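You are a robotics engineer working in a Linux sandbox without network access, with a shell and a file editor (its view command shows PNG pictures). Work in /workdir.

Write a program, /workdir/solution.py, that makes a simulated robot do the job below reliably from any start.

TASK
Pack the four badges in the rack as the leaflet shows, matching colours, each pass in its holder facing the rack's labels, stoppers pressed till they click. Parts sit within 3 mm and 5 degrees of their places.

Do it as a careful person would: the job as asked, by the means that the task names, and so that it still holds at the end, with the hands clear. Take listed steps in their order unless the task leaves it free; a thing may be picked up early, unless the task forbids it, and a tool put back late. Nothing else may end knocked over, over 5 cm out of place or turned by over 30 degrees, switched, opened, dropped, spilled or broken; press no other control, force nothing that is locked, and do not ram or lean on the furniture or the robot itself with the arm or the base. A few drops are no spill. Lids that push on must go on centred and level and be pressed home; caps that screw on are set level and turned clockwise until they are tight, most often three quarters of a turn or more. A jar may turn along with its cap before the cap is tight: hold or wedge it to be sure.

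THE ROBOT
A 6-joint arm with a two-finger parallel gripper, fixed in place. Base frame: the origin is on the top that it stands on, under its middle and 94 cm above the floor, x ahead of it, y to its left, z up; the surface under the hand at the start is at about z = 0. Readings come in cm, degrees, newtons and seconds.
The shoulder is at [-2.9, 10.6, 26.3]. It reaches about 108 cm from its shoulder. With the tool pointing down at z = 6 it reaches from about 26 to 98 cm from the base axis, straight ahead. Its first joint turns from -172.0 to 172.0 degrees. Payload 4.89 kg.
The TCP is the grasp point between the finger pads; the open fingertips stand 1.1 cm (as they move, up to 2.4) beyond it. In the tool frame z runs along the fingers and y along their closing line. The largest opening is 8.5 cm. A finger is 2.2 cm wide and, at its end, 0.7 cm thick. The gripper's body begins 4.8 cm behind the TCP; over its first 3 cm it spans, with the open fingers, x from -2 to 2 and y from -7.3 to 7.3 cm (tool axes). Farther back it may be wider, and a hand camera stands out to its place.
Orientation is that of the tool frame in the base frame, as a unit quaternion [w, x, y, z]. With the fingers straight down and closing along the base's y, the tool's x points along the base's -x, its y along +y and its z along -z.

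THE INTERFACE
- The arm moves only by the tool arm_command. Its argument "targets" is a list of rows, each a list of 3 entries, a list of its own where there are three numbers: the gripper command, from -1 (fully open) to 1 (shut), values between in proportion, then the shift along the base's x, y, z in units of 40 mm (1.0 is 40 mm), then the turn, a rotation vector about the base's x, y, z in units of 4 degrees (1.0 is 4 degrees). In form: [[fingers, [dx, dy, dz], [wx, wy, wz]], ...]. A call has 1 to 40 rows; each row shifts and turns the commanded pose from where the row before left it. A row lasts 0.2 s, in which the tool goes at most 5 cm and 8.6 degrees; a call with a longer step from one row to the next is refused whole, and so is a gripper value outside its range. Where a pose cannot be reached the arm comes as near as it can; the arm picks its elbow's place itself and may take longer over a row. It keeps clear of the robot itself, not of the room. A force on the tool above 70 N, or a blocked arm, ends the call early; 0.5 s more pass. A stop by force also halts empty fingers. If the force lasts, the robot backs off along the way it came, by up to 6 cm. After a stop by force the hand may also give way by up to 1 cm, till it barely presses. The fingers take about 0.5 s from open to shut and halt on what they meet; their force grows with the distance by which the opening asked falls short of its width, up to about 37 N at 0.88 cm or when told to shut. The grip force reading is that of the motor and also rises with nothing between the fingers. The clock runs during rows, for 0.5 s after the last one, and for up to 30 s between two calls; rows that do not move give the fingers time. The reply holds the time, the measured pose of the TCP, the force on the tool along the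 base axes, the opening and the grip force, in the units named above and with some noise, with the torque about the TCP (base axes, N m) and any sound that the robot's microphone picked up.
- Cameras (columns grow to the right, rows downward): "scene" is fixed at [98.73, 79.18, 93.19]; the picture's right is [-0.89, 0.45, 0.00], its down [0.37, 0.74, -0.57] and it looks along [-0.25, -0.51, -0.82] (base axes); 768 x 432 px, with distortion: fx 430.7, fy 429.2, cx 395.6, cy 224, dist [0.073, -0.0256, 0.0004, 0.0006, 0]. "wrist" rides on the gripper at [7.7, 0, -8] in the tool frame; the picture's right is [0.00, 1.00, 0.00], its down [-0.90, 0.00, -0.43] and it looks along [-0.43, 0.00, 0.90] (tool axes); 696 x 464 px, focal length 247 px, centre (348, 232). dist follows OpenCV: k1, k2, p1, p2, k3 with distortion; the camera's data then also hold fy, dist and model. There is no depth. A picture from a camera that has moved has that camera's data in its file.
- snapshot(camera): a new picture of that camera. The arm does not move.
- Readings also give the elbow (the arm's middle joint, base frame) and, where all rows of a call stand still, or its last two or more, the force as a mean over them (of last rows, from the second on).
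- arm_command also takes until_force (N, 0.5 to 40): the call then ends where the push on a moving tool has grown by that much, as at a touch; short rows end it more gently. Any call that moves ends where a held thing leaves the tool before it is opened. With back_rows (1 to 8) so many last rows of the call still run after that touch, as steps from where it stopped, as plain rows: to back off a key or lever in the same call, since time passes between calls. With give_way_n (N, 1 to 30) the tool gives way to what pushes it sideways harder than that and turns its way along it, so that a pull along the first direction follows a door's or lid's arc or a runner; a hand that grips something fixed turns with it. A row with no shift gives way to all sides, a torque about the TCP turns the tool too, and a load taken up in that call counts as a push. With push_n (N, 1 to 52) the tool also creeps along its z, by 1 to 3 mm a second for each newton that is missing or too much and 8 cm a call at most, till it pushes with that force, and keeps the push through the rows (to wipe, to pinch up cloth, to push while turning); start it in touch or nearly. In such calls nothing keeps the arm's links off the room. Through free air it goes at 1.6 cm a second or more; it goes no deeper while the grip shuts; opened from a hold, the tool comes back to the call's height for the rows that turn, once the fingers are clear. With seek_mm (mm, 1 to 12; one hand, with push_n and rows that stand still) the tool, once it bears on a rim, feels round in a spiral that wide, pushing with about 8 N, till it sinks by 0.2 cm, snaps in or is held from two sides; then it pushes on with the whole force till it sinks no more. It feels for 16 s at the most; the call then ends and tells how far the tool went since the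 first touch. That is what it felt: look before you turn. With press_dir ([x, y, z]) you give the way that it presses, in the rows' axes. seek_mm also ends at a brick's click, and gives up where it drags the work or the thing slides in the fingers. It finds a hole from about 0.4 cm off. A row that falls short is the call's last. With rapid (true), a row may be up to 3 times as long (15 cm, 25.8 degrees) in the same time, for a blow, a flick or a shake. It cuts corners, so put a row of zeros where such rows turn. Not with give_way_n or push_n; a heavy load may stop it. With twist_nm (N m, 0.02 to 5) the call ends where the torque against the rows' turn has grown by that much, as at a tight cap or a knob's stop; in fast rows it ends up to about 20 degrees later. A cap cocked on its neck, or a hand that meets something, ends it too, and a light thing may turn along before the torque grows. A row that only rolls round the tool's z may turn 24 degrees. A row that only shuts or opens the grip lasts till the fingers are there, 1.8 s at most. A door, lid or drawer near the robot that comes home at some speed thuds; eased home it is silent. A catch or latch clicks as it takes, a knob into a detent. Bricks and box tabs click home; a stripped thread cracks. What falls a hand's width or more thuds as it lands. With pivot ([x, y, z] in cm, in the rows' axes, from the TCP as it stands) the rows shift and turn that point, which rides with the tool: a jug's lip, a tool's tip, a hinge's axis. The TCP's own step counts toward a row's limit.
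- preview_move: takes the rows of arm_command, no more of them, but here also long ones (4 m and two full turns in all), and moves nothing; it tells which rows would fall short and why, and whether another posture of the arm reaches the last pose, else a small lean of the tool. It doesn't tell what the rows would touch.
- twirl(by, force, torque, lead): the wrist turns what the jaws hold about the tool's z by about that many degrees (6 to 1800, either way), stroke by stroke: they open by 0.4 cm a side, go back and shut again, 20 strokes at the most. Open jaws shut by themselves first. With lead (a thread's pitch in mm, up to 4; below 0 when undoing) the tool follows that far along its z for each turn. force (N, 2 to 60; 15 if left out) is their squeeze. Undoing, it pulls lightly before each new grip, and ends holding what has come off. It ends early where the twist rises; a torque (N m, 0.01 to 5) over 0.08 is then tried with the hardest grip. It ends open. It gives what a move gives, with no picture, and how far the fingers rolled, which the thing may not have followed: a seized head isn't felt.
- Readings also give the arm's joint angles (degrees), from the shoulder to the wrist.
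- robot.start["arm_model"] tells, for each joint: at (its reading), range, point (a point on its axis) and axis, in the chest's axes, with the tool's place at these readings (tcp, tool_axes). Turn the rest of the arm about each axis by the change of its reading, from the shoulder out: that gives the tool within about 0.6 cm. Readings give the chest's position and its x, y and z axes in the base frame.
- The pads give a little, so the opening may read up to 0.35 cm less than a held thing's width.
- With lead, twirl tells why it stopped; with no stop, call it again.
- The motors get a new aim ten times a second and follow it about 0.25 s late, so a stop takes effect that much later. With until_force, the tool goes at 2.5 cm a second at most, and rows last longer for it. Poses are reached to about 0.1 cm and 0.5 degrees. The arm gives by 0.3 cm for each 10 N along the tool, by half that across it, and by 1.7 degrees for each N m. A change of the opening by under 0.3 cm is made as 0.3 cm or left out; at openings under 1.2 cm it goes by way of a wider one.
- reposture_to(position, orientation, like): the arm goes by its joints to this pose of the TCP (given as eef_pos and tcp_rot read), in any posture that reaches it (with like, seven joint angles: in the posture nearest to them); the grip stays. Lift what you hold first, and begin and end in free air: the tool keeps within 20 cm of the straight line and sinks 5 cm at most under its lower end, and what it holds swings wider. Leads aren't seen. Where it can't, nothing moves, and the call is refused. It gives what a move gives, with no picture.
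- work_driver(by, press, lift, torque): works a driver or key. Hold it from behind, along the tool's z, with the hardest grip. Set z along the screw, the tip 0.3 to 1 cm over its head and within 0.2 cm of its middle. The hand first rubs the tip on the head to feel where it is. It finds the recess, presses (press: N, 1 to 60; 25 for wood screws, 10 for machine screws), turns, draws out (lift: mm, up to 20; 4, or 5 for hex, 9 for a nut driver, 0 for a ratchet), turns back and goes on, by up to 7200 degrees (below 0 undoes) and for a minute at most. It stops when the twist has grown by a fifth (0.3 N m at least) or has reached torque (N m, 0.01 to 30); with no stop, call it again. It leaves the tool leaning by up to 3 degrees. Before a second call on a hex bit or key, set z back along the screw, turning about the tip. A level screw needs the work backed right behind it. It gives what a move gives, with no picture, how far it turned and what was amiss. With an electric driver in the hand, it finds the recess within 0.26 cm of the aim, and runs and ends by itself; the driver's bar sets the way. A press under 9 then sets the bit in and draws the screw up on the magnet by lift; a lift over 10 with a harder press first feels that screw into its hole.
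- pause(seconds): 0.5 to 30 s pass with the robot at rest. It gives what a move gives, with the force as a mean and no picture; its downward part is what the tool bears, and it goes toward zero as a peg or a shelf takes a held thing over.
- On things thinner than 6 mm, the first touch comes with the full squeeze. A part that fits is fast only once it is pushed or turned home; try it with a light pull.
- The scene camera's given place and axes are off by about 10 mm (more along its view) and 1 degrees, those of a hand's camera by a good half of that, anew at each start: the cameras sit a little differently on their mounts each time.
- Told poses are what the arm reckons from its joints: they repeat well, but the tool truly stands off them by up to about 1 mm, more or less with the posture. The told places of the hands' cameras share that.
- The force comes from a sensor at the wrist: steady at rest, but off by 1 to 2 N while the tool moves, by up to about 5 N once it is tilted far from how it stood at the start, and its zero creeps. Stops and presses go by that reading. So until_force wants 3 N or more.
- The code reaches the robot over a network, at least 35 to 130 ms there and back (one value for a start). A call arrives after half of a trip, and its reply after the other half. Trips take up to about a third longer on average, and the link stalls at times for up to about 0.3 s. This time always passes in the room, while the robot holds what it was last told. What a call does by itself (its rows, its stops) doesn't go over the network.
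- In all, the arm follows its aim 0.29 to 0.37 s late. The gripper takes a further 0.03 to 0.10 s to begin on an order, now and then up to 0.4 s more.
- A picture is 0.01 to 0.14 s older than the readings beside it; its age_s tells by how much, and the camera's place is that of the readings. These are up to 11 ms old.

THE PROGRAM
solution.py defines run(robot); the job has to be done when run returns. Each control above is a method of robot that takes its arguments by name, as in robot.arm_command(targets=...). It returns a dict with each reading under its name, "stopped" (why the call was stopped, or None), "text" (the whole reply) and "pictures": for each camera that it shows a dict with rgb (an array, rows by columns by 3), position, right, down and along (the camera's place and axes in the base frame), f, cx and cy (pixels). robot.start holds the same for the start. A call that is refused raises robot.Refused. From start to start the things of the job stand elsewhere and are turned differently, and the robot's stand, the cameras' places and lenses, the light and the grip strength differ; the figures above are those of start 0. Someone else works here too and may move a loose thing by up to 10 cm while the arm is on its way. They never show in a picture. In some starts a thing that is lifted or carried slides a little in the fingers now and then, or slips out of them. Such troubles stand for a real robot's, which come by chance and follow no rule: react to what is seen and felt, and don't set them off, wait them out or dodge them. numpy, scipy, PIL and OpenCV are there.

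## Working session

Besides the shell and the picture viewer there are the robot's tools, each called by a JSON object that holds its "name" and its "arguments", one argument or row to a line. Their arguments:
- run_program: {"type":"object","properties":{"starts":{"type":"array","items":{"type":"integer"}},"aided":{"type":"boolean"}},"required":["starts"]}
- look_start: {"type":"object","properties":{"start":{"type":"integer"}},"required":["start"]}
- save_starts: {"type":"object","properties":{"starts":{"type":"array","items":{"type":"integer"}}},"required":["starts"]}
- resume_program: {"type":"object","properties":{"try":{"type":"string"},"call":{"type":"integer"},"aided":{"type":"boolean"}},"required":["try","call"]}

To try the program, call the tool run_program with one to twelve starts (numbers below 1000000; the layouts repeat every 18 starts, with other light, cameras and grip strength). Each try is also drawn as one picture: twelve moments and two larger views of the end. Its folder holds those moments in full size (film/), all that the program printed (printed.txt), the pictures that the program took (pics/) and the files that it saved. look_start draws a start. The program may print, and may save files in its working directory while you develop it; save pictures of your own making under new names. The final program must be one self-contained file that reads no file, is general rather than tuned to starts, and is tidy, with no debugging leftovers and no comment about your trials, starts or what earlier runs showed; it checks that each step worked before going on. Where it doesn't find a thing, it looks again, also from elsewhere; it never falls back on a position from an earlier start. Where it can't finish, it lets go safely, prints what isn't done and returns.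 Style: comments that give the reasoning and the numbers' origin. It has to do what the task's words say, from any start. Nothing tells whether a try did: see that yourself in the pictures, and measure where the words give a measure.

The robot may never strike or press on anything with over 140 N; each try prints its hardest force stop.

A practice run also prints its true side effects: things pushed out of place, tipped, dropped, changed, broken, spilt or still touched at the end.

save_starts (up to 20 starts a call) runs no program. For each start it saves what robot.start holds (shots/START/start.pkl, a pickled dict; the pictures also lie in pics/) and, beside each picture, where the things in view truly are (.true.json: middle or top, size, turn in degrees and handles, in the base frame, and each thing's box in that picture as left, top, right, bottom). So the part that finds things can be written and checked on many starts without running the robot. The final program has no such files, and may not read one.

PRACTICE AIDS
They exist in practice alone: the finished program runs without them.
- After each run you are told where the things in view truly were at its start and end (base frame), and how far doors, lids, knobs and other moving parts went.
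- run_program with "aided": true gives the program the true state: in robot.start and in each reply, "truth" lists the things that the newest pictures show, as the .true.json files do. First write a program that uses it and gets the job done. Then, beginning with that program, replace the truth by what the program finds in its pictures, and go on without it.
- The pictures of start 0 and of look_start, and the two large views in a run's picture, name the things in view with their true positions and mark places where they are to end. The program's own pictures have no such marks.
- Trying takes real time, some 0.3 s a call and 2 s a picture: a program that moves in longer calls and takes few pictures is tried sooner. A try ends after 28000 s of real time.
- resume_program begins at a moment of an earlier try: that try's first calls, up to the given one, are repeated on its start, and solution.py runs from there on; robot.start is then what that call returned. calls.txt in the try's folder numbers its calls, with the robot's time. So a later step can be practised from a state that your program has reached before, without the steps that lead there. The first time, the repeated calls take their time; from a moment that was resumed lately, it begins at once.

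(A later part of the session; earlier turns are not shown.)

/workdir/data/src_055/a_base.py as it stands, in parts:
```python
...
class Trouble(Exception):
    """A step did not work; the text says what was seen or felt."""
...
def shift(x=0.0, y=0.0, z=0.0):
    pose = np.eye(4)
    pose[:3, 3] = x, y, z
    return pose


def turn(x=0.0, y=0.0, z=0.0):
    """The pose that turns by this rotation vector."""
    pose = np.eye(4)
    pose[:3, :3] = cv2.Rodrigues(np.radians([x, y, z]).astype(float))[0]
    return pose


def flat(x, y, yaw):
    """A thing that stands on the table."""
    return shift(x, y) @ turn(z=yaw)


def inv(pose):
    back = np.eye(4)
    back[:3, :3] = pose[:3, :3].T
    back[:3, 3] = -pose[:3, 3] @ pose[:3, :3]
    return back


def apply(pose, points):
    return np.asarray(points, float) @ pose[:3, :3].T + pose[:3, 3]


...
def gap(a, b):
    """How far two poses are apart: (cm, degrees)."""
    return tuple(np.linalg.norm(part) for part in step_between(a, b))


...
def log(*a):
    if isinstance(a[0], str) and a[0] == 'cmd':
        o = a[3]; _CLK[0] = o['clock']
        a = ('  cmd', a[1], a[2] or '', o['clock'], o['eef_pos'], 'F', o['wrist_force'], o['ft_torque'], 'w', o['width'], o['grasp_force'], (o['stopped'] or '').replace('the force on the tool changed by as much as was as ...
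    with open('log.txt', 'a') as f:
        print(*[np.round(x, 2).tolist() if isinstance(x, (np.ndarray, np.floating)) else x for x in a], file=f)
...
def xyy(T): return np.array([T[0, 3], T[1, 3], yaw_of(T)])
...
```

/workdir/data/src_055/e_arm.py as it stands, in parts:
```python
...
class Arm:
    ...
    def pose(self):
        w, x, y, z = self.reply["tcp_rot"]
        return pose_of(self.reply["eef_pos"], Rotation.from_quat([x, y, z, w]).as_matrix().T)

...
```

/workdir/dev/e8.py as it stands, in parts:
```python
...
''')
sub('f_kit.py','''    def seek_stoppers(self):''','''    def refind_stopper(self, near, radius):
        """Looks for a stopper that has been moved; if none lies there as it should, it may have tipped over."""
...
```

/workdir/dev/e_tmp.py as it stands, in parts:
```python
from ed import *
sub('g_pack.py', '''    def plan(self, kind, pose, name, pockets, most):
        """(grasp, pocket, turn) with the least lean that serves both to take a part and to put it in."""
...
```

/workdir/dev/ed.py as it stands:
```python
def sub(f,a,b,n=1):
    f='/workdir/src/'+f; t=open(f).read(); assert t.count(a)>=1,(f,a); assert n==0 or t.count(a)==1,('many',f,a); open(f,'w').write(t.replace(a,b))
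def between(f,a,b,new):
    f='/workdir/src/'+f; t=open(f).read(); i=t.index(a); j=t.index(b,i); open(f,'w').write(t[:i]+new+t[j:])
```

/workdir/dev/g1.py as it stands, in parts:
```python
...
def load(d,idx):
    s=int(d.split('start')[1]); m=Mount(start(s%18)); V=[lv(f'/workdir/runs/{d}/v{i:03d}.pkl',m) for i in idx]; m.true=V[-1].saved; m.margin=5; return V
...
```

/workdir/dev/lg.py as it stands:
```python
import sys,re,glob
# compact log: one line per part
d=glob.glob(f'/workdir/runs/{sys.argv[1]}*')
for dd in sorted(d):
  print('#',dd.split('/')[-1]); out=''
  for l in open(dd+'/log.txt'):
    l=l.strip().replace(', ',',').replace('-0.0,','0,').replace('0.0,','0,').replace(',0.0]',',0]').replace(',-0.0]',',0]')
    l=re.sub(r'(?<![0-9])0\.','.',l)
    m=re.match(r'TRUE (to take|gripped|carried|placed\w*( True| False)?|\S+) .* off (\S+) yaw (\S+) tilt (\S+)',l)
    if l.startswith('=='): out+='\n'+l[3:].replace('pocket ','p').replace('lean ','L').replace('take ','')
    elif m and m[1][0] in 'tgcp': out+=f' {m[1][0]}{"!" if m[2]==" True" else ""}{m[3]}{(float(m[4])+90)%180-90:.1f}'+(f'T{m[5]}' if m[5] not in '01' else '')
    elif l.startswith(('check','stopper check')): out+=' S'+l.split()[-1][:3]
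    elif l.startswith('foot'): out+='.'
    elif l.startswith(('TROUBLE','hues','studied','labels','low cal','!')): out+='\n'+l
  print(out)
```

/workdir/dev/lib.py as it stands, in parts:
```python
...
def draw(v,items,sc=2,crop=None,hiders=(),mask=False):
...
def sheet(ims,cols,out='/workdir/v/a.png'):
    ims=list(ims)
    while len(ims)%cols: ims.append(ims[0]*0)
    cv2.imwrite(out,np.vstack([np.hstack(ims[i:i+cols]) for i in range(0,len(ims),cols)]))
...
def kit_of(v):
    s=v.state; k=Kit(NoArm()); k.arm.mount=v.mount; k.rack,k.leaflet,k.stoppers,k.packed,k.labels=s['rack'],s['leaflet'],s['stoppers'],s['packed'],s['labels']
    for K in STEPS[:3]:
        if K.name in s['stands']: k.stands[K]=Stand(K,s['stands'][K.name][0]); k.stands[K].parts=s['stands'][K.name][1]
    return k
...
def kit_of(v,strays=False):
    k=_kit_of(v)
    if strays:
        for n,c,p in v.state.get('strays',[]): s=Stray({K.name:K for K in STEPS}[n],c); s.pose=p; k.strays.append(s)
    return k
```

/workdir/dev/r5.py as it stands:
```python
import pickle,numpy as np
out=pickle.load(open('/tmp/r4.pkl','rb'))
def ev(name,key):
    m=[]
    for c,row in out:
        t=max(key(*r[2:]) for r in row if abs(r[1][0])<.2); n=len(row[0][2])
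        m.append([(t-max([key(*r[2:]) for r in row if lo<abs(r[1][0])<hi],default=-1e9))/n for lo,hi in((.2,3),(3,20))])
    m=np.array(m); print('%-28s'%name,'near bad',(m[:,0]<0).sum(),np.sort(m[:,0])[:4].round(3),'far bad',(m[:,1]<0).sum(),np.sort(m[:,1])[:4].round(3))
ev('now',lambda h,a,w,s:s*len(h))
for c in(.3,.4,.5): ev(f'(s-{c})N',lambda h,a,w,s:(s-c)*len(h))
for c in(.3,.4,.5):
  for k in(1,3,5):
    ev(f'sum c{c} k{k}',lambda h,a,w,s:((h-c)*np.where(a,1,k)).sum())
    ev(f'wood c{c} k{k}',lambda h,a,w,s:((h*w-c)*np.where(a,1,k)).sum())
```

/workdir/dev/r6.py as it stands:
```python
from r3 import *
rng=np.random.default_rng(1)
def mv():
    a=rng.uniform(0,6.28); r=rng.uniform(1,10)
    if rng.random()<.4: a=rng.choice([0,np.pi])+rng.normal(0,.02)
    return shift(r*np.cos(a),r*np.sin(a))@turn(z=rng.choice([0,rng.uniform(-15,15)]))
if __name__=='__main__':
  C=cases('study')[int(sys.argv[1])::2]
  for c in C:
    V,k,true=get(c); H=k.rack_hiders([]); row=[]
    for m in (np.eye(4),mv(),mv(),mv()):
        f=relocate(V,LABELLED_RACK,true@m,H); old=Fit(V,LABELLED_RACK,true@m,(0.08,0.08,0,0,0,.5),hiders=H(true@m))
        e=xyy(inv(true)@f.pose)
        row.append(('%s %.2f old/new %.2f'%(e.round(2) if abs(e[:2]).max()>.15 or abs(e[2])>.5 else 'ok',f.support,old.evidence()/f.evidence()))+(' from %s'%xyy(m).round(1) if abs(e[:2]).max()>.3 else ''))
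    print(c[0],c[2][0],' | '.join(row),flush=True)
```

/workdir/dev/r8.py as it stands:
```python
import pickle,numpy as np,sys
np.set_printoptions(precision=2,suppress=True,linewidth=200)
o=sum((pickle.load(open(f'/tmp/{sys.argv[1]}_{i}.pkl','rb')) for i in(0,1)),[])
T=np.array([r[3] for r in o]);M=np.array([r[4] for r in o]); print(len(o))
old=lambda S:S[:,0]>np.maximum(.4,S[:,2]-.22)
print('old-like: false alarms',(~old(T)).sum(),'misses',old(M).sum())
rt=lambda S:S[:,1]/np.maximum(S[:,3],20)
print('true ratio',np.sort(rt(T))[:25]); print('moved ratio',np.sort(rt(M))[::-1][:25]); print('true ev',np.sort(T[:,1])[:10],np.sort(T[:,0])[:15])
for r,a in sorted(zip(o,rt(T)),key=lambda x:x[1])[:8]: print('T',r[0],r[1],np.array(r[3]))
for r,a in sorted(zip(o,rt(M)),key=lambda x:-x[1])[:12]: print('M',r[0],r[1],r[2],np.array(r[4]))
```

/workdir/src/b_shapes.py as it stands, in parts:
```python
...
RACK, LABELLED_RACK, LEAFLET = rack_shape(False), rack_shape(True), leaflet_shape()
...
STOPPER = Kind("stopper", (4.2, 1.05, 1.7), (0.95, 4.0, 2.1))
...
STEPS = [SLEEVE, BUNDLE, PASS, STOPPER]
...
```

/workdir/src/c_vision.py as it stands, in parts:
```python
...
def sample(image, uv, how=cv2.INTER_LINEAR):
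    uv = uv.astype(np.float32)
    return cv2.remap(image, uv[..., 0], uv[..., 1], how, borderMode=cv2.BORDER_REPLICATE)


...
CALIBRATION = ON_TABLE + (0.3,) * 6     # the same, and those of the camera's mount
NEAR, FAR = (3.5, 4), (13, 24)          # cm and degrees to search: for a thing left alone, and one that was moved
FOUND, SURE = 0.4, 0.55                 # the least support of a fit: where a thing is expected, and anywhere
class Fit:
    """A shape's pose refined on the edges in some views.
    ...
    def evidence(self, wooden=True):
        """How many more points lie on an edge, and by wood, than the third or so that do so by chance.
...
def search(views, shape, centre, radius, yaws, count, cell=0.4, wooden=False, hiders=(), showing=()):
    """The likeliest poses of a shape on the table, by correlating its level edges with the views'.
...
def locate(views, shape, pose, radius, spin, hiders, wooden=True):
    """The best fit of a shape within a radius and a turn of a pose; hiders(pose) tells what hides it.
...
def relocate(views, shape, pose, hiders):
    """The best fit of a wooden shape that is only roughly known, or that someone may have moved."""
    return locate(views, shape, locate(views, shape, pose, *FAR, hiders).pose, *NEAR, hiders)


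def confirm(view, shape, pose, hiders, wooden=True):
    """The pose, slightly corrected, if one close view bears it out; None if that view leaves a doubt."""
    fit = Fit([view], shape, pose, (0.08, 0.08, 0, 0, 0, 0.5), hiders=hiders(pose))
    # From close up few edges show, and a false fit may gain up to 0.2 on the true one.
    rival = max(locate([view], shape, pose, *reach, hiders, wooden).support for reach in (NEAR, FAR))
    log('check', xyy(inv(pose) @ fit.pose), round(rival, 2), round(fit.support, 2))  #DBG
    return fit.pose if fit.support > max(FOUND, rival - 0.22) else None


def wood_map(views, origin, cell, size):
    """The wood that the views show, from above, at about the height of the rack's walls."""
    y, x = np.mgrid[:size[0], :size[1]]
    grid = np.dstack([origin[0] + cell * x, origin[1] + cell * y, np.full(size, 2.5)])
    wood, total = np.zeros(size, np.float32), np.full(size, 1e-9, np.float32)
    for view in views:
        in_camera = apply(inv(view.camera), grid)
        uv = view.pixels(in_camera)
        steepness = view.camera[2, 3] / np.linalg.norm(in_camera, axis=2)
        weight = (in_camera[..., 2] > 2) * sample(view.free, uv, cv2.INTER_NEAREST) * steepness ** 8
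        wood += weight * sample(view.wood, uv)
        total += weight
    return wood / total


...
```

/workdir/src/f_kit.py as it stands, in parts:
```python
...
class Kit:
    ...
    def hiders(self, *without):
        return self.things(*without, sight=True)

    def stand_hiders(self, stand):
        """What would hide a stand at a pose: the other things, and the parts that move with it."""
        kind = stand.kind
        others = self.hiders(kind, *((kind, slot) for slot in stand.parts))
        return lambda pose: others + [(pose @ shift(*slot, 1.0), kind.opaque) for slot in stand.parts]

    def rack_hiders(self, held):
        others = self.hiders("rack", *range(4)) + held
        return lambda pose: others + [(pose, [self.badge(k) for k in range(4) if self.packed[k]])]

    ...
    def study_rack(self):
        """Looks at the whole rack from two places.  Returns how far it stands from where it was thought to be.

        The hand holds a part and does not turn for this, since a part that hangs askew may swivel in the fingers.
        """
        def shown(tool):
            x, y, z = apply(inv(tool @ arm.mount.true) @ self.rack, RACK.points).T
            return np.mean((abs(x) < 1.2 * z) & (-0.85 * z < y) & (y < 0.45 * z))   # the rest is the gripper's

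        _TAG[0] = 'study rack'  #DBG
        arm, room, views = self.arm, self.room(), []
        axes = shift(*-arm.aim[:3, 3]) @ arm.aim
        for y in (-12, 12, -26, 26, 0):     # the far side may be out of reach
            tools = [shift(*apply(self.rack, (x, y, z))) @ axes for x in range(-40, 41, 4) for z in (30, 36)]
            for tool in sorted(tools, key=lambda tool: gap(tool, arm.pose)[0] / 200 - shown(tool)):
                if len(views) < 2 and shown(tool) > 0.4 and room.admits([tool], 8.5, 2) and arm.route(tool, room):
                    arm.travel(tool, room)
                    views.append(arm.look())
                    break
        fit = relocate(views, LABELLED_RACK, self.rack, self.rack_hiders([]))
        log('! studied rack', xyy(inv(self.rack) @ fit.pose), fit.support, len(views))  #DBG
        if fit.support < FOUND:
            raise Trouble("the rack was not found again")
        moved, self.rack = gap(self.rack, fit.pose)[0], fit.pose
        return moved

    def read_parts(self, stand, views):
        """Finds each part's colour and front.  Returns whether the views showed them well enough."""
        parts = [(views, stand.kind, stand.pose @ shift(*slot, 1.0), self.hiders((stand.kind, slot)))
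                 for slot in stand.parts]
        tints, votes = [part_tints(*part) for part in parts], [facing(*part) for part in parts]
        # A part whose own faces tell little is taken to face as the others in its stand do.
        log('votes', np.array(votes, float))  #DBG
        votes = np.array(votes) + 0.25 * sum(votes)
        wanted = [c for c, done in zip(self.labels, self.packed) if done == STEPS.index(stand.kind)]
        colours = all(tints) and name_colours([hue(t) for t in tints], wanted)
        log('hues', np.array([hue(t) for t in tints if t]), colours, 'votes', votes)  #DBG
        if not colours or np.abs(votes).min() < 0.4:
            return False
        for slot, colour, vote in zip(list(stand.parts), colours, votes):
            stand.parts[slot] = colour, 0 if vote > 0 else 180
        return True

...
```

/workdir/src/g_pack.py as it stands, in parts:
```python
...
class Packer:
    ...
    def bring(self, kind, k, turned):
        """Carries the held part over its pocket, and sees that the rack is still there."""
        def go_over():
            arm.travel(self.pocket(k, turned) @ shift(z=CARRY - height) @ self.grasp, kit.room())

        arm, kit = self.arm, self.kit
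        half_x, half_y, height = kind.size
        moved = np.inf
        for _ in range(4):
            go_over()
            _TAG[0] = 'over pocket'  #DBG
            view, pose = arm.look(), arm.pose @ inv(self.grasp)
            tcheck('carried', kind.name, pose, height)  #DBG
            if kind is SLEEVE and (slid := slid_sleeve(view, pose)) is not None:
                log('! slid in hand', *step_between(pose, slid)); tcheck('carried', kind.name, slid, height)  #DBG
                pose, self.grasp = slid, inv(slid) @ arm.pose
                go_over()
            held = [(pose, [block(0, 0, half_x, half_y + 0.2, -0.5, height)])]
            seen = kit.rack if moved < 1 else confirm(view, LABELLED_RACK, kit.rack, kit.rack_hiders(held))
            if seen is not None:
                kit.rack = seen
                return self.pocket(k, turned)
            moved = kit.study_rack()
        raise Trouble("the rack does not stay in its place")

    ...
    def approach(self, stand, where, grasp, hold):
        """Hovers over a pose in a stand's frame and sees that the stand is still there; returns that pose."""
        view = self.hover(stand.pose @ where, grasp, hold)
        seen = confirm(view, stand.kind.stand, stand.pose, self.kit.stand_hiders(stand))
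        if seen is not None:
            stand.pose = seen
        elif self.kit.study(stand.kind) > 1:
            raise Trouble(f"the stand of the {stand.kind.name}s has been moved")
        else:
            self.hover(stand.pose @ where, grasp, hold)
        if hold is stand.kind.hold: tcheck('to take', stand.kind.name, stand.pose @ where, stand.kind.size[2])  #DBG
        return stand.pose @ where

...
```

```bash
cd /workdir/dev && python - <<'E'
from ed import *
between('c_vision.py','def confirm(view','def wood_map','''def confirm(views, shape, pose, hiders):
    """The pose of a wooden shape, slightly corrected, if the views bear it out; None if they leave a doubt."""
    fit = Fit(views, shape, pose, (0.08, 0.08, 0, 0, 0, 0.5), hiders=hiders(pose))
    rival = max(locate(views, shape, pose, *reach, hiders).evidence() for reach in (NEAR, FAR))
    log('check', xyy(inv(pose) @ fit.pose), round(fit.evidence()), round(fit.evidence() / max(rival, 30), 2))  #DBG
    # Once the thing has moved by a wall's thickness or more, its old place keeps about half the evidence at most.
    return fit.pose if fit.evidence() > 0.6 * max(rival, 30) else None


''')
sub('g_pack.py','confirm(view, LABELLED','confirm([view], LABELLED')
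sub('g_pack.py','confirm(view, stand','confirm([view], stand')
E
cat > r9.py <<'E'
from r6 import *
def stats(V,S,pose,H):
    fit=Fit(V,S,pose,(0.08,0.08,0,0,0,.5),hiders=H(pose)); r=max((locate(V,S,pose,*reach,H) for reach in(NEAR,FAR)),key=Fit.evidence)
    return fit.support,fit.evidence(),r.support,r.evidence(),gap(fit.pose,r.pose)[0],sum(len(h) for h in fit.hits)
C=[]
for f in sorted(glob.glob('/workdir/runs/05[25]*/log.txt')):
    d=f.split('/')[-2]; L=open(f).read().split('\n')
    for i,l in enumerate(L):
        if l.startswith('look') and l.split()[2]=='hover' and L[i+1].startswith('check') and not L[i+2].startswith('  cmd') : C.append((d,int(l.split()[1])))
C=[C[i] for i in np.random.default_rng(0).permutation(len(C))][:130]; out=[]
for c in C[int(sys.argv[1])::2]:
    V=load(c[0],[c[1]]); k=kit_of(V[0],True); kind=STEPS[min(k.packed)]
    if kind is STOPPER: continue
    s=k.stands[kind]; H=k.stand_hiders(s); m=mv()
    out.append((c,kind.name,xyy(m),stats(V,kind.stand,s.pose,H),stats(V,kind.stand,s.pose@m,H)))
pickle.dump(out,open(f'/tmp/r9_{sys.argv[1]}.pkl','wb'))
E
time (python r9.py 0 & python r9.py 1; wait); python r8.py r9
```

```text
130
old-like: false alarms 0 misses 2
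true ratio [0.82 0.83 0.84 0.85 0.85 0.86 0.86 0.86 0.87 0.87 0.88 0.88 0.88 0.89 0.89 0.9  0.9  0.9  0.91 0.91 0.91 0.91 0.91 0.93 0.93]
moved ratio [ 0.64  0.25  0.21  0.2   0.16  0.15  0.14  0.14  0.12  0.11  0.1   0.08  0.08  0.08  0.08  0.07  0.05  0.05  0.04  0.04  0.03  0.02  0.01 -0.   -0.01]
true ev [ 66.86  71.84  76.94  97.17 104.65 112.35 116.71 118.37 118.99 119.37] [0.63 0.64 0.66 0.69 0.69 0.72 0.72 0.73 0.74 0.74 0.75 0.76 0.77 0.77 0.78]
T ('052_start122', 59) pass [  0.63  66.86   0.66  81.15   0.01 125.  ]
T ('052_start122', 37) bundle [  0.72  76.94   0.77  92.32   0.04 111.  ]
T ('055_start166', 16) sleeve [  0.66 215.77   0.65 255.8    0.06 401.  ]
T ('052_start122', 49) bundle [  0.84 254.19   0.95 299.78   0.03 325.  ]
T ('055_start163', 39) bundle [  0.9  144.15   0.93 169.08   0.02 134.  ]
T ('052_start131', 49) bundle [  0.9  149.4    0.93 174.72   0.02 136.  ]
T ('055_start146', 50) bundle [  0.8  184.     0.9  215.14   0.01 217.  ]
T ('055_start166', 28) sleeve [  0.69 280.28   0.84 325.67   0.04 422.  ]
M ('055_start142', 46) bundle [ 0.08 -1.24  0.  ] [  0.71 157.26   0.92 246.49   1.16 259.  ]
M ('052_start120', 45) bundle [-1.15 -0.03  0.  ] [  0.19  64.03   0.96 261.03   1.12 241.  ]
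M ('055_start146', 72) pass [-3.47 -0.02  0.  ] [  0.25  48.5    0.93 234.02   3.46 264.  ]
M ('055_start151', 67) pass [-2.47  0.03  0.  ] [  0.11  31.22   0.89 157.15   2.42 157.  ]
M ('052_start125', 27) sleeve [2.16 0.02 0.  ] [  0.23  68.76   0.97 441.72   2.18 378.  ]
M ('052_start128', 48) bundle [3.26 0.12 1.2 ] [  0.18  37.31   0.91 243.87   3.23 227.  ]
M ('052_start125', 47) bundle [ 1.18 -0.68 -1.22] [  0.33  28.51   0.94 203.09   1.32 257.  ]
M ('055_start165', 113) pass [ 5.64 -0.13  0.  ] [  0.26  26.28   0.99 193.65   5.69 148.  ]
M ('055_start146', 50) bundle [-1.03 -0.65  0.  ] [  0.31  26.28   0.92 214.85   1.19 208.  ]
M ('055_start143', 15) sleeve [ 1.74 -0.02 -1.1 ] [  0.13  32.86   0.78 290.75   1.74 468.  ]
M ('055_start153', 67) pass [ 1.74 -0.02 -1.1 ] [  0.08  18.47   0.94 184.48   1.69 181.  ]
M ('055_start166', 38) bundle [2.16 0.02 0.  ] [  0.02  16.37   0.91 195.66   2.27 138.  ]
real	1m53.613s
user	3m39.658s
sys	0m0.184s
```

```bash
cd /workdir/dev && python - <<'E'
from ed import *
sub('c_vision.py','''    # Once the thing has moved by a wall's thickness or more, its old place keeps about half the evidence at most.
    return fit.pose if fit.evidence() > 0.6 * max(rival, 30) else None''','''    # Once the thing has moved by a wall's thickness or more, its old place keeps little over half the evidence.
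    return fit.pose if fit.evidence() > 0.65 * max(rival, 30) else None''')
between('f_kit.py','''        fit = relocate(views, LABELLED_RACK''','''    def read_parts''','''        before, hiders = self.rack, self.rack_hiders([])
        seen = confirm(views, LABELLED_RACK, before, hiders)
        if seen is None:
            fit = relocate(views, LABELLED_RACK, before, hiders)
            if fit.support < FOUND:
                raise Trouble("the rack was not found again")
            seen = fit.pose
        log('! studied rack', xyy(inv(before) @ seen), len(views))  #DBG
        self.rack = seen
        return gap(before, seen)[0]

''')
E
cat > r10.py <<'E'
from r6 import *
C=[]
for f in sorted(glob.glob('/workdir/runs/05[25]*/log.txt')):
    d=f.split('/')[-2]; cur=[]
    for l in open(f):
        w=l.split()
        if l.startswith('look'): cur=cur+[int(w[1])] if w[2]=='study' and w[3]!='rack' else []
        if l.startswith('studied'): C.append((d,w[1],cur[-int(w[-1]):],ast.literal_eval(re.search(r'\[.*\]',l)[0]),float(w[-2])))
for d,name,idx,p,sup in C[int(sys.argv[1])::2]:
    V=load(d,idx); k=kit_of(V[0],True); kind={K.name:K for K in STEPS}[name]; s=k.stands[kind]; H=k.stand_hiders(s); old=flat(*p); row=[]
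    for pose in (s.pose,s.pose@mv()):
        f=relocate(V,kind.stand,pose,H); e=err(f.pose,old); row.append('%s %.2f'%('ok' if abs(e[:2]).max()<.06 and abs(e[2])<.4 else e,f.support))
    print(d,name,sup,row) if not all(r.startswith('ok') for r in row) or abs(float(row[0].split()[-1])-sup)>.06 else print('.',end='')
E
time (python r10.py 0 >/tmp/a.txt & python r10.py 1 >/tmp/b.txt; wait); cat /tmp/a.txt /tmp/b.txt
```

```text
...........052_start126 sleeve 0.63 ['[-0.    0.07  0.05] 0.64', '[-0.01  0.07  0.08] 0.63']
.052_start126 pass 0.7 ['[-0.01 -0.48  0.58] 0.60', '[-0.01 -0.41  0.72] 0.63']
......052_start129 bundle 0.65 ['[ 0.07 -0.02 -0.05] 0.65', '[ 0.07 -0.02 -0.05] 0.65']
052_start130 sleeve 0.76 ['ok 0.62', 'ok 0.63']
.............055_start153 pass 0.82 ['ok 0.75', 'ok 0.80']
....055_start165 sleeve 0.84 ['ok 0.62', 'ok 0.61']
055_start165 pass 0.86 ['ok 0.78', 'ok 0.79']
.055_start166 pass 0.65 ['[-0.03  0.07  0.01] 0.75', 'ok 0.74']
..052_start121 sleeve 0.73 ['ok 0.66', 'ok 0.65']
.052_start122 bundle 0.53 ['[-0.    0.11 -0.16] 0.45', '[-0.    0.2  -0.11] 0.41']
......052_start126 bundle 0.56 ['[ 0.   -0.81  0.13] 0.49', '[ 0.   -0.77  0.2 ] 0.57']
052_start126 bundle 0.59 ['[ 0.1  -0.02  0.04] 0.57', '[ 0.1  -0.02  0.04] 0.57']
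052_start126 pass 0.68 ['[ 0.   -0.36  0.13] 0.57', '[ 0.   -0.49  0.67] 0.60']
.....052_start129 sleeve 0.58 ['[ 0.    0.14 -0.13] 0.45', '[ 0.01  0.14 -0.12] 0.45']
052_start129 pass 0.62 ['[0.07 0.11 0.04] 0.59', '[0.07 0.12 0.01] 0.60']
....................055_start166 sleeve 0.69 ['ok 0.59', 'ok 0.59']
055_start166 pass 0.6 ['[0.03 0.31 0.58] 0.63', '[0.03 0.27 0.31] 0.64']
real	4m15.814s
user	8m14.325s
sys	0m0.310s
```

```bash
cd /workdir && for d in 052_start126 055_start166 052_start122 052_start129; do echo $d; grep -A6 "^studied" runs/$d/log.txt | grep "^studied\|^TRUE (" | cut -c1-130 | awk '/^studied/{printf "\n%s :: ",$0;next}{match($0,/off \[[^]]*\]/); printf "%s ",substr($0,RSTART+4,RLENGTH-4)}'; echo; done
```

```text
052_start126

studied sleeve [74.54, -4.37, 90.91] 0.49 2 :: 
studied sleeve [74.61, -4.35, 90.73] 0.63 4 :: [0.1, 0.08, 0.0] [0.0, 0.08, 0.0] [0.11, 0.24, 0.0] [0.0, 0.24, 0.0] 
studied bundle [65.3, 64.68, 96.1] 0.56 2 :: 
studied bundle [66.45, 64.77, 96.01] 0.53 4 :: 
studied bundle [66.49, 64.67, 95.85] 0.59 7 :: [-0.1, -0.25, 0.0] [0.04, -0.31, 0.0] [-0.06, -0.37, 0.0] [-0.02, -0.42, 0.0] 
studied pass [68.3, 44.82, 86.23] 0.7 2 :: [-0.08, 0.06, 0.02] [0.01, 0.25, 0.02] [-0.09, -0.04, 0.02] [0.01, -0.05, 0.02] 
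studied pass [68.28, 44.82, 86.31] 0.68 2 :: [-0.07, 0.07, 0.02] [0.0, 0.26, 0.02] [-0.08, -0.02, 0.02] [0.01, -0.03, 0.02] 
055_start166

studied sleeve [85.83, -15.83, 156.81] 0.69 2 :: [0.01, -0.03, 0.0] [0.01, -0.01, 0.0] [0.07, -0.03, 0.0] [0.07, -0.01, 0.0] 
studied bundle [12.11, -35.09, 165.44] 0.68 2 :: [-0.02, 0.02, 0.0] [0.01, -0.04, 0.0] [-0.02, 0.01, 0.0] [0.0, -0.05, 0.0] 
studied pass [31.51, -35.29, 0.01] 0.6 2 :: [-0.02, 0.29, 0.02] [-0.01, 0.29, 0.02] [-0.02, 0.49, 0.02] [-0.01, 0.29, 0.02] 
studied pass [31.5, -34.95, -0.2] 0.65 2 :: [0.01, -0.06, 0.02] [-0.01, -0.06, 0.02] [0.01, 0.16, 0.02] [-0.01, -0.04, 0.02] 
052_start122

studied sleeve [86.54, 8.25, 134.3] 0.62 2 :: [-0.04, -0.03, 0.0] [0.01, 0.01, 0.0] [-0.03, -0.04, 0.0] [0.02, -0.0, 0.0] 
studied bundle [31.72, 53.86, 98.19] 0.53 2 :: 
studied bundle [31.71, 53.85, 98.16] 0.57 4 :: [0.1, 0.04, -0.0] [0.01, 0.06, -0.0] [-0.0, 0.01, -0.0] [0.01, 0.03, -0.0] 
studied pass [49.09, 33.23, 120.7] 0.65 2 :: [0.03, -0.14, 0.02] [-0.03, 0.08, 0.02] [-0.04, -0.13, 0.02] [0.03, -0.09, 0.02] 
052_start129

studied sleeve [63.65, -57.48, 106.65] 0.58 2 :: [-0.1, 0.14, 0.0] [-0.02, 0.14, 0.0] [-0.09, -0.0, 0.0] [0.02, 0.09, 0.0] 
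studied bundle [68.15, 13.38, 91.87] 0.65 2 :: [0.12, -0.01, 0.0] [0.05, -0.01, 0.0] [0.12, 0.0, 0.0] [0.04, 0.0, 0.0] 
studied pass [62.58, -5.99, 87.52] 0.62 2 :: [0.09, -0.2, 0.02] [0.04, 0.09, 0.02] [0.08, -0.13, 0.02] [0.04, -0.14, 0.02] 
```

```bash
cd /workdir && grep "calibration" runs/05[25]*/log.txt | cut -d/ -f2,3 | sed 's/log.txt://' | paste - - | cut -c1-200; python dev/lg.py 052_start126 | cut -c1-200 | head -40
```

```text
052_start120/high calibration [40.12, 45.03, 90.0] 0.89 [8.2, -0.09, -8.87]	052_start120/low calibration [40.13, 45.03, -89.83] 0.87 [8.19, -0.14, -8.88]
052_start121/high calibration [85.16, 29.95, 89.95] 0.85 [8.09, -0.39, -8.53]	052_start121/low calibration [85.16, 29.96, -90.02] 0.88 [8.19, -0.4, -8.51]
052_start122/high calibration [67.24, 39.01, 135.12] 0.77 [7.96, -0.58, -7.95]	052_start122/low calibration [67.25, 39.01, -44.92] 0.8 [7.91, -0.62, -7.9]
052_start123/high calibration [75.11, 19.94, 89.96] 0.79 [7.76, 0.18, -7.56]	052_start123/low calibration [75.11, 19.96, -89.94] 0.85 [7.75, 0.13, -7.57]
052_start124/high calibration [85.08, 19.99, 90.08] 0.78 [8.08, -0.78, -7.58]	052_start124/low calibration [85.08, 20.03, -89.94] 0.84 [7.9, -0.56, -7.52]
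052_start125/high calibration [80.09, 24.96, 89.94] 0.79 [7.65, 0.14, -7.81]	052_start125/low calibration [80.09, 24.98, -89.89] 0.88 [7.78, 0.06, -7.77]
052_start126/high calibration [80.36, 29.97, 89.91] 0.78 [8.66, 0.71, -8.4]	052_start126/low calibration [80.36, 29.97, -90.66] 0.84 [8.44, 0.91, -8.34]
052_start127/high calibration [85.06, 19.97, 90.18] 0.87 [8.17, 0.18, -8.63]	052_start127/low calibration [85.06, 19.99, -89.78] 0.88 [8.0, 0.21, -8.6]
052_start128/high calibration [74.34, 38.97, 135.08] 0.8 [8.29, 0.41, -8.57]	052_start128/low calibration [74.34, 38.98, -44.9] 0.84 [8.27, 0.33, -8.55]
052_start129/high calibration [75.22, -19.89, 90.18] 0.8 [7.52, 0.0, -8.97]	052_start129/low calibration [75.22, -19.92, -89.6] 0.82 [7.39, -0.12, -8.96]
052_start130/high calibration [44.87, -19.89, -0.03] 0.88 [7.52, 0.14, -7.68]	052_start130/low calibration [44.9, -19.9, -0.16] 0.86 [7.66, 0.25, -7.67]
052_start131/high calibration [88.48, -24.85, 45.08] 0.8 [7.87, 0.17, -8.07]	052_start131/low calibration [88.48, -24.84, -134.97] 0.85 [7.9, 0.1, -8.05]
055_start142/high calibration [85.13, 19.95, 89.96] 0.85 [7.93, -0.07, -8.3]	055_start142/low calibration [85.13, 19.95, -89.95] 0.87 [8.1, -0.15, -8.31]
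055_start143/high calibration [80.04, 25.01, 89.99] 0.82 [7.0, 0.11, -8.1]	055_start143/low calibration [80.04, 25.01, -89.85] 0.89 [7.09, 0.07, -8.07]
055_start144/high calibration [80.09, 29.93, 89.85] 0.77 [7.58, 0.18, -7.24]	055_start144/low calibration [80.09, 29.94, -90.06] 0.86 [7.71, 0.26, -7.18]
055_start146/high calibration [74.35, 38.99, 135.02] 0.82 [7.71, -0.2, -7.83]	055_start146/low calibration [74.35, 38.99, -45.08] 0.88 [7.69, -0.18, -7.82]
055_start149/high calibration [88.55, -24.8, 45.01] 0.8 [7.79, 0.97, -8.22]	055_start149/low calibration [88.54, -24.81, -135.03] 0.85 [7.89, 0.95, -8.2]
055_start151/high calibration [74.25, 46.08, 135.16] 0.77 [7.95, 0.48, -8.17]	055_start151/low calibration [74.26, 46.06, -44.93] 0.83 [7.88, 0.43, -8.16]
055_start153/high calibration [81.44, -24.88, 45.24] 0.81 [7.66, 0.37, -8.78]	055_start153/low calibration [81.44, -24.88, -135.24] 0.84 [7.59, 0.47, -8.76]
055_start157/high calibration [85.13, 29.87, 90.0] 0.8 [7.44, 0.48, -9.22]	055_start157/low calibration [85.13, 29.9, -90.04] 0.86 [7.51, 0.5, -9.19]
055_start158/high calibration [67.16, 39.05, 134.99] 0.85 [8.12, 0.07, -8.56]	055_start158/low calibration [67.17, 39.03, -44.99] 0.86 [8.02, 0.08, -8.56]
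055_start163/high calibration [85.06, 19.98, 89.95] 0.76 [7.82, -0.14, -7.8]	055_start163/low calibration [85.06, 20.0, -89.8] 0.84 [7.87, -0.12, -7.8]
055_start165/high calibration [75.1, -19.93, 90.03] 0.86 [8.11, -0.24, -8.57]	055_start165/low calibration [75.1, -19.94, -89.92] 0.87 [8.1, -0.18, -8.54]
055_start166/high calibration [45.04, -19.91, 0.08] 0.78 [7.07, -0.41, -7.27]	055_start166/low calibration [45.02, -19.91, -0.1] 0.82 [7.15, -0.28, -7.18]
# 052_start126

labels [.12,1.35] [[.71,-1.29,-1.08],[.21,-.44,-1.62],[-.32,.42,-.9],[-.47,-.7,-1.09]]
low calibration [80.36,29.97,-90.66] .84 [8.44,.91,-8.34]
studied sleeve [74.54,-4.37,90.91] .49 2
studied sleeve [74.61,-4.35,90.73] .63 4
sleeve (5.3,3.8) (None,0) p3 L.0 S.84 t[.05,.14,0]0.3 g[.05,.11,0]0.2 c[.04,.09,0]0.6 S.76.... p[.01,.14,0]0.4
sleeve (-5.3,3.8) (None,0) p2 L.0 S.88 t[.08,.1,0]0.2 g[.08,.06,0]0.0 c[-.03,.15,.01]0.5 S.78.... p[.01,.23,0]-0.4
sleeve (5.3,-3.8) (None,0) p1 L.0 S.95 t[.08,.16,0]0.2 g[.07,.14,0]0.1 c[.03,.08,.04]0.6 S.81.... p[-.01,.2,0]0.6
sleeve (-5.3,-3.8) (None,0) p0 L.0 S.9 t[.08,.09,0]0.2 g[.08,.07,0]0.0 c[.07,.08,0]0.5 S.88.....
! gauge -.01.... p[.01,.22,0]0.5
studied bundle [65.3,64.68,96.1] .56 2
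hues [[.09,-.09,-1.36],[.45,-.5,-.94],[-.03,-.11,-1.01],[-.03,-.02,-.96]] None votes [-4.86,-3.46,-4.39,-2.9]
studied bundle [66.45,64.77,96.01] .53 4
studied bundle [66.49,64.67,95.85] .59 7
hues [[.07,.01,-1.26],[.52,-.36,-.87],[-.28,-.23,-1.09],[-.19,.33,-.89]] ('black','orange','green','blue') votes [-9.82,-10.09,-9.21,-9.65]
bundle (-4.8,4.2) ('orange',180) p0 L.0 S.73 t[.07,-.19,0]1.2 g[0,.03,0]0.0 c[0,.05,-.01]0.4 S.75... p[-.05,-.05,0]0.6
bundle (4.8,4.2) ('blue',180) p2 L.0 S.71 t[0,-.21,0]0.0 g[.02,.01,0]0.1 c[-.02,.03,-.02]-0.4 S.7... p[.16,-.2,0]0.6
bundle (-4.8,-4.2) ('black',180) p1 L5.0 S.74 t[.02,-.25,0]0.3 g[.04,.01,0]0.1 c[.01,.08,.04]-0.6 S.74... p[-.05,-.09,0]-0.3
bundle (4.8,-4.2) ('green',180) p3 L20.0 S.96 t[.11,-.13,0]0.3 g[.13,.05,0]0.2 c[.02,.08,.06]0.3 S.54... p[.14,-.05,0]0.2
studied pass [68.3,44.82,86.23] .7 2
hues [[-.61,.56,-1.06],[-.72,-.66,-1.18],[.78,-2.16,-1.31],[.12,-.13,-1.51]] ('blue','green','orange','black') votes [-4.8,-4.74,-4.83,-4.76]
pass (-3.8,3.0) ('green',180) p3 L.0 S.37
studied pass [68.28,44.82,86.31] .68 2 t[0,.26,.02]0.7T2 g[.03,-.13,.02]-0.4 c[.03,-.06,-.06]-0.6 S.73............ p[-.04,-.06,.02]0.5
pass (-3.8,-3.0) ('blue',180) p2 L.0 S.92 t[.07,-.02,.02]0.1T2 g[.08,-.06,.02]0.1 c[.05,-.09,-.01]-0.2 S.78............ p[.07,-.15,.02]-0.3
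pass (3.8,3.0) ('black',180) p1 L.0 S.78 t[.06,-.25,.02]0.3 g[.04,-.09,.02]0.3 c[-.04,-.03,.01]-0.4 S.76............ p[-.03,-.15,.02]-0.3
pass (3.8,-3.0) ('orange',180) p0 L.0 S.99 t[.13,-.03,.02]0.7T2 g[.14,-.1,.02]-0.1 c[0,-.05,0]-0.5 S.74............ p[.04,-.07,.02]-0.5
stopper [70.29,18.71,30.07] p3 L.0 S1.0 t[-.1,.09,.05]0.9 g[-.15,.04,.05]-0.3 c[-.12,.07,-.03]-0.2 S.29
! studied rack [.08,-.16,-.06] .66 2 c[-.11,.1,-.02]0.3....
! gauge .01......... p![.04,.31,.05]-0.4
stopper [60.49,23.9,95.99] p2 L.0 S.95 t[.01,.14,.05]1.1 g[0,.05,.05]-0.8 c[-.04,.09,0]-0.5 S.38
! studied rack [-.03,.02,-.1] .64 2 c[.02,.04,-.06]0.0....
! gauge .04........ p![.01,.33,.05]-0.3
stopper [59.48,48.9,61.37] p1 L.0 S.81 t[-.05,.12,.05]0.4 g[-.14,.1,.05]-0.3 c[-.06,.08,0]-0.4 S.66.. p[.04,.26,.05]0.8
stopper [53.15,3.35,102.25] p0 L.0 S.76 t[.08,.13,.05]0.9 g[.06,.08,.05]-0.1 c[.06,.03,-.03]0.0 S.58.. p![.02,.2,.05]0.7
```

```bash
cd /workdir/dev && cat > r11.py <<'E'
from r6 import *
d='052_start126'; L=[l.split() for l in open(f'/workdir/runs/{d}/log.txt') if l.startswith('look')]
print([(l[1],l[2]) for l in L[:16]])
idx=[int(l[1]) for l in L if l[2] in('low','high')]; V=load(d,idx); m=V[0].mount; k=kit_of(load(d,[idx[-1]+1])[0]); H=k.hiders('rack'); seat0=m.true.copy(); rack=k.rack
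res=[]
for i in range(24):
    n=rng.normal(0,(.3,.3,.3,.6,.6,.6)); m.true=seat0@shift(*n[:3])@turn(*n[3:]) if i else seat0
    r=rack@shift(0,rng.normal(0,.2))@turn(z=rng.normal(0,.5)) if i else rack
    f=Fit(V,RACK,r,CALIBRATION,(4,3,2,2),H); res.append((f.support,f.evidence(),xyy(f.pose),dm(m)))
for r in sorted(res,key=lambda r:-r[0])[:14]: print(*[np.round(x,2) for x in r])
m.true=seat0
sheet([draw(v,[(RACK,rack)],1,hiders=H) for v in V],2)
E
python r11.py
```

```text
[('0', 'survey'), ('1', 'survey'), ('2', 'survey'), ('3', 'high'), ('4', 'high'), ('5', 'high'), ('6', 'high'), ('7', 'survey'), ('8', 'survey'), ('9', 'low'), ('10', 'low'), ('11', 'low'), ('12', 'low'), ('13', 'study'), ('14', 'study'), ('15', 'study')]
0.84 3067.14 [ 80.36  29.97 -90.63] [ 0.93 -0.51 -0.69 -0.25 -0.14  0.24]
0.84 3070.83 [ 80.36  29.97 -90.63] [ 0.92 -0.5  -0.69 -0.24 -0.13  0.23]
0.84 3072.06 [ 80.36  29.97 -90.65] [ 0.92 -0.5  -0.68 -0.23 -0.13  0.26]
0.84 3071.27 [ 80.36  29.97 -90.67] [ 0.93 -0.51 -0.69 -0.23 -0.15  0.28]
0.84 3070.36 [ 80.36  29.97 -90.66] [ 0.93 -0.5  -0.69 -0.23 -0.14  0.26]
0.84 3071.08 [ 80.36  29.97 -90.67] [ 0.93 -0.5  -0.69 -0.23 -0.15  0.28]
0.73 2183.1 [ 80.37  29.96 -90.63] [ 0.53 -0.97 -0.81 -0.93  0.42  0.35]
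0.73 2191.35 [ 80.37  29.96 -90.66] [ 0.54 -0.97 -0.84 -0.93  0.4   0.39]
0.69 1847.09 [ 80.36  29.98 -90.63] [ 0.89 -0.39 -0.56 -0.53 -0.9   0.06]
0.67 1853.92 [ 80.36  29.94 -93.19] [ 0.74 -0.97 -0.8  -0.99 -0.43  2.84]
0.62 1552.91 [ 80.36  29.98 -90.64] [ 1.3  -0.86 -0.89 -0.25  0.2   0.33]
0.59 1695.65 [ 80.36  29.93 -91.41] [ 1.31 -0.48 -0.96 -0.3  -0.83  0.92]
0.51 866.01 [ 80.36  29.95 -90.79] [ 1.18 -1.32 -0.98 -0.61 -1.07  0.09]
0.49 1128.45 [ 80.37  29.93 -90.83] [ 0.65 -0.24 -0.93 -0.45 -0.6   0.34]
```

```bash
cd /workdir/dev && cat > r12.py <<'E'
from r6 import *
C=[]
for f in sorted(glob.glob('/workdir/runs/0[45]*/log.txt')):
    d=f.split('/')[-2]; cur=[]; L=open(f).read().split('\n')
    for i,l in enumerate(L):
        w=l.split()
        if l.startswith('look'): cur=cur+[int(w[1])] if w[2]=='study' and w[3]!='rack' else []
        if l.startswith('studied'):
            T=[ast.literal_eval(re.search(r'off (\[.*?\])',x)[1]) for x in L[i+1:i+8] if x.startswith('TRUE (')]
            if len(T)==4: C.append((d,w[1],cur[-int(w[-1]):],ast.literal_eval(re.search(r'\[.*\]',l)[0])))
out=[]
for d,name,idx,p in C[int(sys.argv[1])::2]:
    V=load(d,idx); k=kit_of(V[0],True); kind={K.name:K for K in STEPS}[name]; s=k.stands[kind]; H=k.stand_hiders(s); old=flat(*p)
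    T={t['name']+str(np.round(t['centre'],0)):t['centre'] for v in V for t in v.truth or [] if name in t['name'] and 'stand' not in t['name'] and 'stopper' not in t['name']}
    P=apply(inv(old),list(T.values())); o=np.mean([min((q[:2]-sl for q in P),key=np.linalg.norm) for sl in kind.slots],0)
    if abs(o).max()>1: continue
    true=old@shift(*o); row=[]
    for x,y in [*itertools.product((0,-.25,.25,-.55,.55),(0,-.25,.25,-.5,.5,-.8,.8))]:
        g=Fit(V,kind.stand,true@shift(x,y),hiders=H(true@shift(x,y)))
        along=np.concatenate([np.abs(m.tangents[:,0])>.7 for m in g.matches]); wood=np.concatenate([sample(m.view.by_wood,m.edge[None])[0] for m in g.matches])
        row.append((xyy(inv(true)@g.pose),np.concatenate(g.hits),along,wood,g.support))
    out.append(((d,name,idx),row))
pickle.dump(out,open(f'/tmp/r12_{sys.argv[1]}.pkl','wb'))
E
time (python r12.py 0 & python r12.py 1; wait); cat > r13.py <<'E'
import pickle,numpy as np
np.set_printoptions(precision=2,suppress=True,linewidth=200)
out=sum((pickle.load(open(f'/tmp/r12_{i}.pkl','rb')) for i in(0,1)),[]); print(len(out))
def ev(name,key):
    B=[max(row,key=lambda r:key(*r[1:])) for c,row in out]; E=np.abs([b[0] for b in B]); S=np.array([b[4] for b in B])
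    print('%-16s'%name,'x',np.sort(E[:,0])[-4:],'y',np.sort(E[:,1])[-6:],'rms',np.sqrt((E[:,:2]**2).mean(0)).round(3),'sup<.55',(S<.55).sum())
ev('old',lambda h,a,w,s:s*len(h))
for k in(1,2,3,4):
    e=lambda h,a,w,s:((h*w-.35)*np.where(a,1,k)).sum()
    ev(f'wood k{k}',e); ev(f'wood k{k} *s',lambda *r:max(e(*r),0)*r[3]); ev(f'wood k{k} *rs',lambda *r:e(*r)*r[3]**.5)
    ev(f'plain k{k}',lambda h,a,w,s:((h-.35)*np.where(a,1,k)).sum())
E
python r13.py
```

```text
151
old              x [0.19 0.19 0.24 0.28] y [0.16 0.17 0.18 0.26 0.36 0.81] rms [0.07 0.1 ] sup<.55 4
wood k1          x [0.18 0.19 0.24 0.28] y [0.16 0.17 0.18 0.32 0.36 0.4 ] rms [0.07 0.09] sup<.55 2
wood k1 *s       x [0.19 0.19 0.24 0.28] y [0.14 0.16 0.17 0.18 0.32 0.36] rms [0.07 0.08] sup<.55 2
wood k1 *rs      x [0.18 0.19 0.24 0.28] y [0.16 0.17 0.18 0.32 0.36 0.4 ] rms [0.07 0.08] sup<.55 2
plain k1         x [0.18 0.19 0.24 0.28] y [0.16 0.17 0.18 0.32 0.36 0.4 ] rms [0.07 0.08] sup<.55 3
wood k2          x [0.18 0.19 0.24 0.28] y [0.16 0.17 0.18 0.32 0.36 0.4 ] rms [0.07 0.08] sup<.55 2
wood k2 *s       x [0.19 0.19 0.24 0.28] y [0.14 0.16 0.17 0.18 0.32 0.36] rms [0.07 0.08] sup<.55 2
wood k2 *rs      x [0.18 0.19 0.24 0.28] y [0.16 0.17 0.18 0.32 0.36 0.4 ] rms [0.07 0.08] sup<.55 2
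plain k2         x [0.18 0.19 0.24 0.28] y [0.16 0.17 0.18 0.32 0.36 0.4 ] rms [0.07 0.08] sup<.55 2
wood k3          x [0.18 0.19 0.24 0.28] y [0.17 0.18 0.32 0.32 0.36 0.4 ] rms [0.07 0.09] sup<.55 4
wood k3 *s       x [0.19 0.19 0.24 0.28] y [0.15 0.16 0.17 0.18 0.32 0.36] rms [0.07 0.08] sup<.55 2
wood k3 *rs      x [0.19 0.19 0.24 0.28] y [0.14 0.16 0.17 0.18 0.32 0.36] rms [0.07 0.08] sup<.55 2
plain k3         x [0.18 0.19 0.24 0.28] y [0.16 0.17 0.18 0.32 0.36 0.4 ] rms [0.07 0.08] sup<.55 3
wood k4          x [0.18 0.19 0.24 0.29] y [0.17 0.18 0.32 0.32 0.33 0.4 ] rms [0.07 0.09] sup<.55 6
wood k4 *s       x [0.19 0.19 0.24 0.28] y [0.15 0.16 0.18 0.2  0.32 0.36] rms [0.07 0.08] sup<.55 2
wood k4 *rs      x [0.19 0.19 0.24 0.28] y [0.15 0.16 0.17 0.18 0.32 0.36] rms [0.07 0.08] sup<.55 2
plain k4         x [0.18 0.19 0.24 0.28] y [0.17 0.18 0.32 0.32 0.36 0.4 ] rms [0.07 0.09] sup<.55 4
real	2m31.323s
user	4m44.247s
sys	0m0.598s
```

```bash
cd /workdir/dev && cat >> r13.py <<'E'
print()
for k in(3,4):
  for b in(0,.2,.5):
    e=lambda h,a,w,s:((h*w-.35)*np.where(a,1,k)).sum()*(s+b); ev(f'k{k} b{b}',e)
E
python r13.py | tail -6; cat >> r5.py <<'E'
print()
for k in(3,4):
  for b in(0,.2,.5):
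    ev(f'k{k} b{b}',lambda h,a,w,s:((h*w-.35)*np.where(a,1,k)).sum()*(s+b)/(.75+b))
E
python r5.py | tail -6
```

```text
k3 b0            x [0.19 0.19 0.24 0.28] y [0.15 0.16 0.17 0.18 0.32 0.36] rms [0.07 0.08] sup<.55 2
k3 b0.2          x [0.19 0.19 0.24 0.28] y [0.15 0.16 0.17 0.18 0.32 0.36] rms [0.07 0.08] sup<.55 2
k3 b0.5          x [0.19 0.19 0.24 0.28] y [0.15 0.16 0.17 0.18 0.32 0.36] rms [0.07 0.08] sup<.55 2
k4 b0            x [0.19 0.19 0.24 0.28] y [0.15 0.16 0.18 0.2  0.32 0.36] rms [0.07 0.08] sup<.55 2
k4 b0.2          x [0.19 0.19 0.24 0.28] y [0.15 0.16 0.17 0.18 0.32 0.36] rms [0.07 0.08] sup<.55 2
k4 b0.5          x [0.19 0.19 0.24 0.28] y [0.15 0.16 0.17 0.18 0.32 0.36] rms [0.07 0.08] sup<.55 2
k3 b0                        near bad 0 [0.077 0.09  0.125 0.135] far bad 0 [0.104 0.129 0.129 0.146]
k3 b0.2                      near bad 0 [0.082 0.09  0.121 0.122] far bad 0 [0.111 0.13  0.132 0.147]
k3 b0.5                      near bad 0 [0.087 0.089 0.108 0.12 ] far bad 0 [0.117 0.13  0.134 0.148]
k4 b0                        near bad 0 [0.103 0.117 0.158 0.163] far bad 0 [0.127 0.154 0.162 0.176]
k4 b0.2                      near bad 0 [0.11  0.117 0.147 0.156] far bad 0 [0.135 0.157 0.163 0.178]
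k4 b0.5                      near bad 0 [0.116 0.117 0.132 0.153] far bad 0 [0.143 0.16  0.163 0.179]
```

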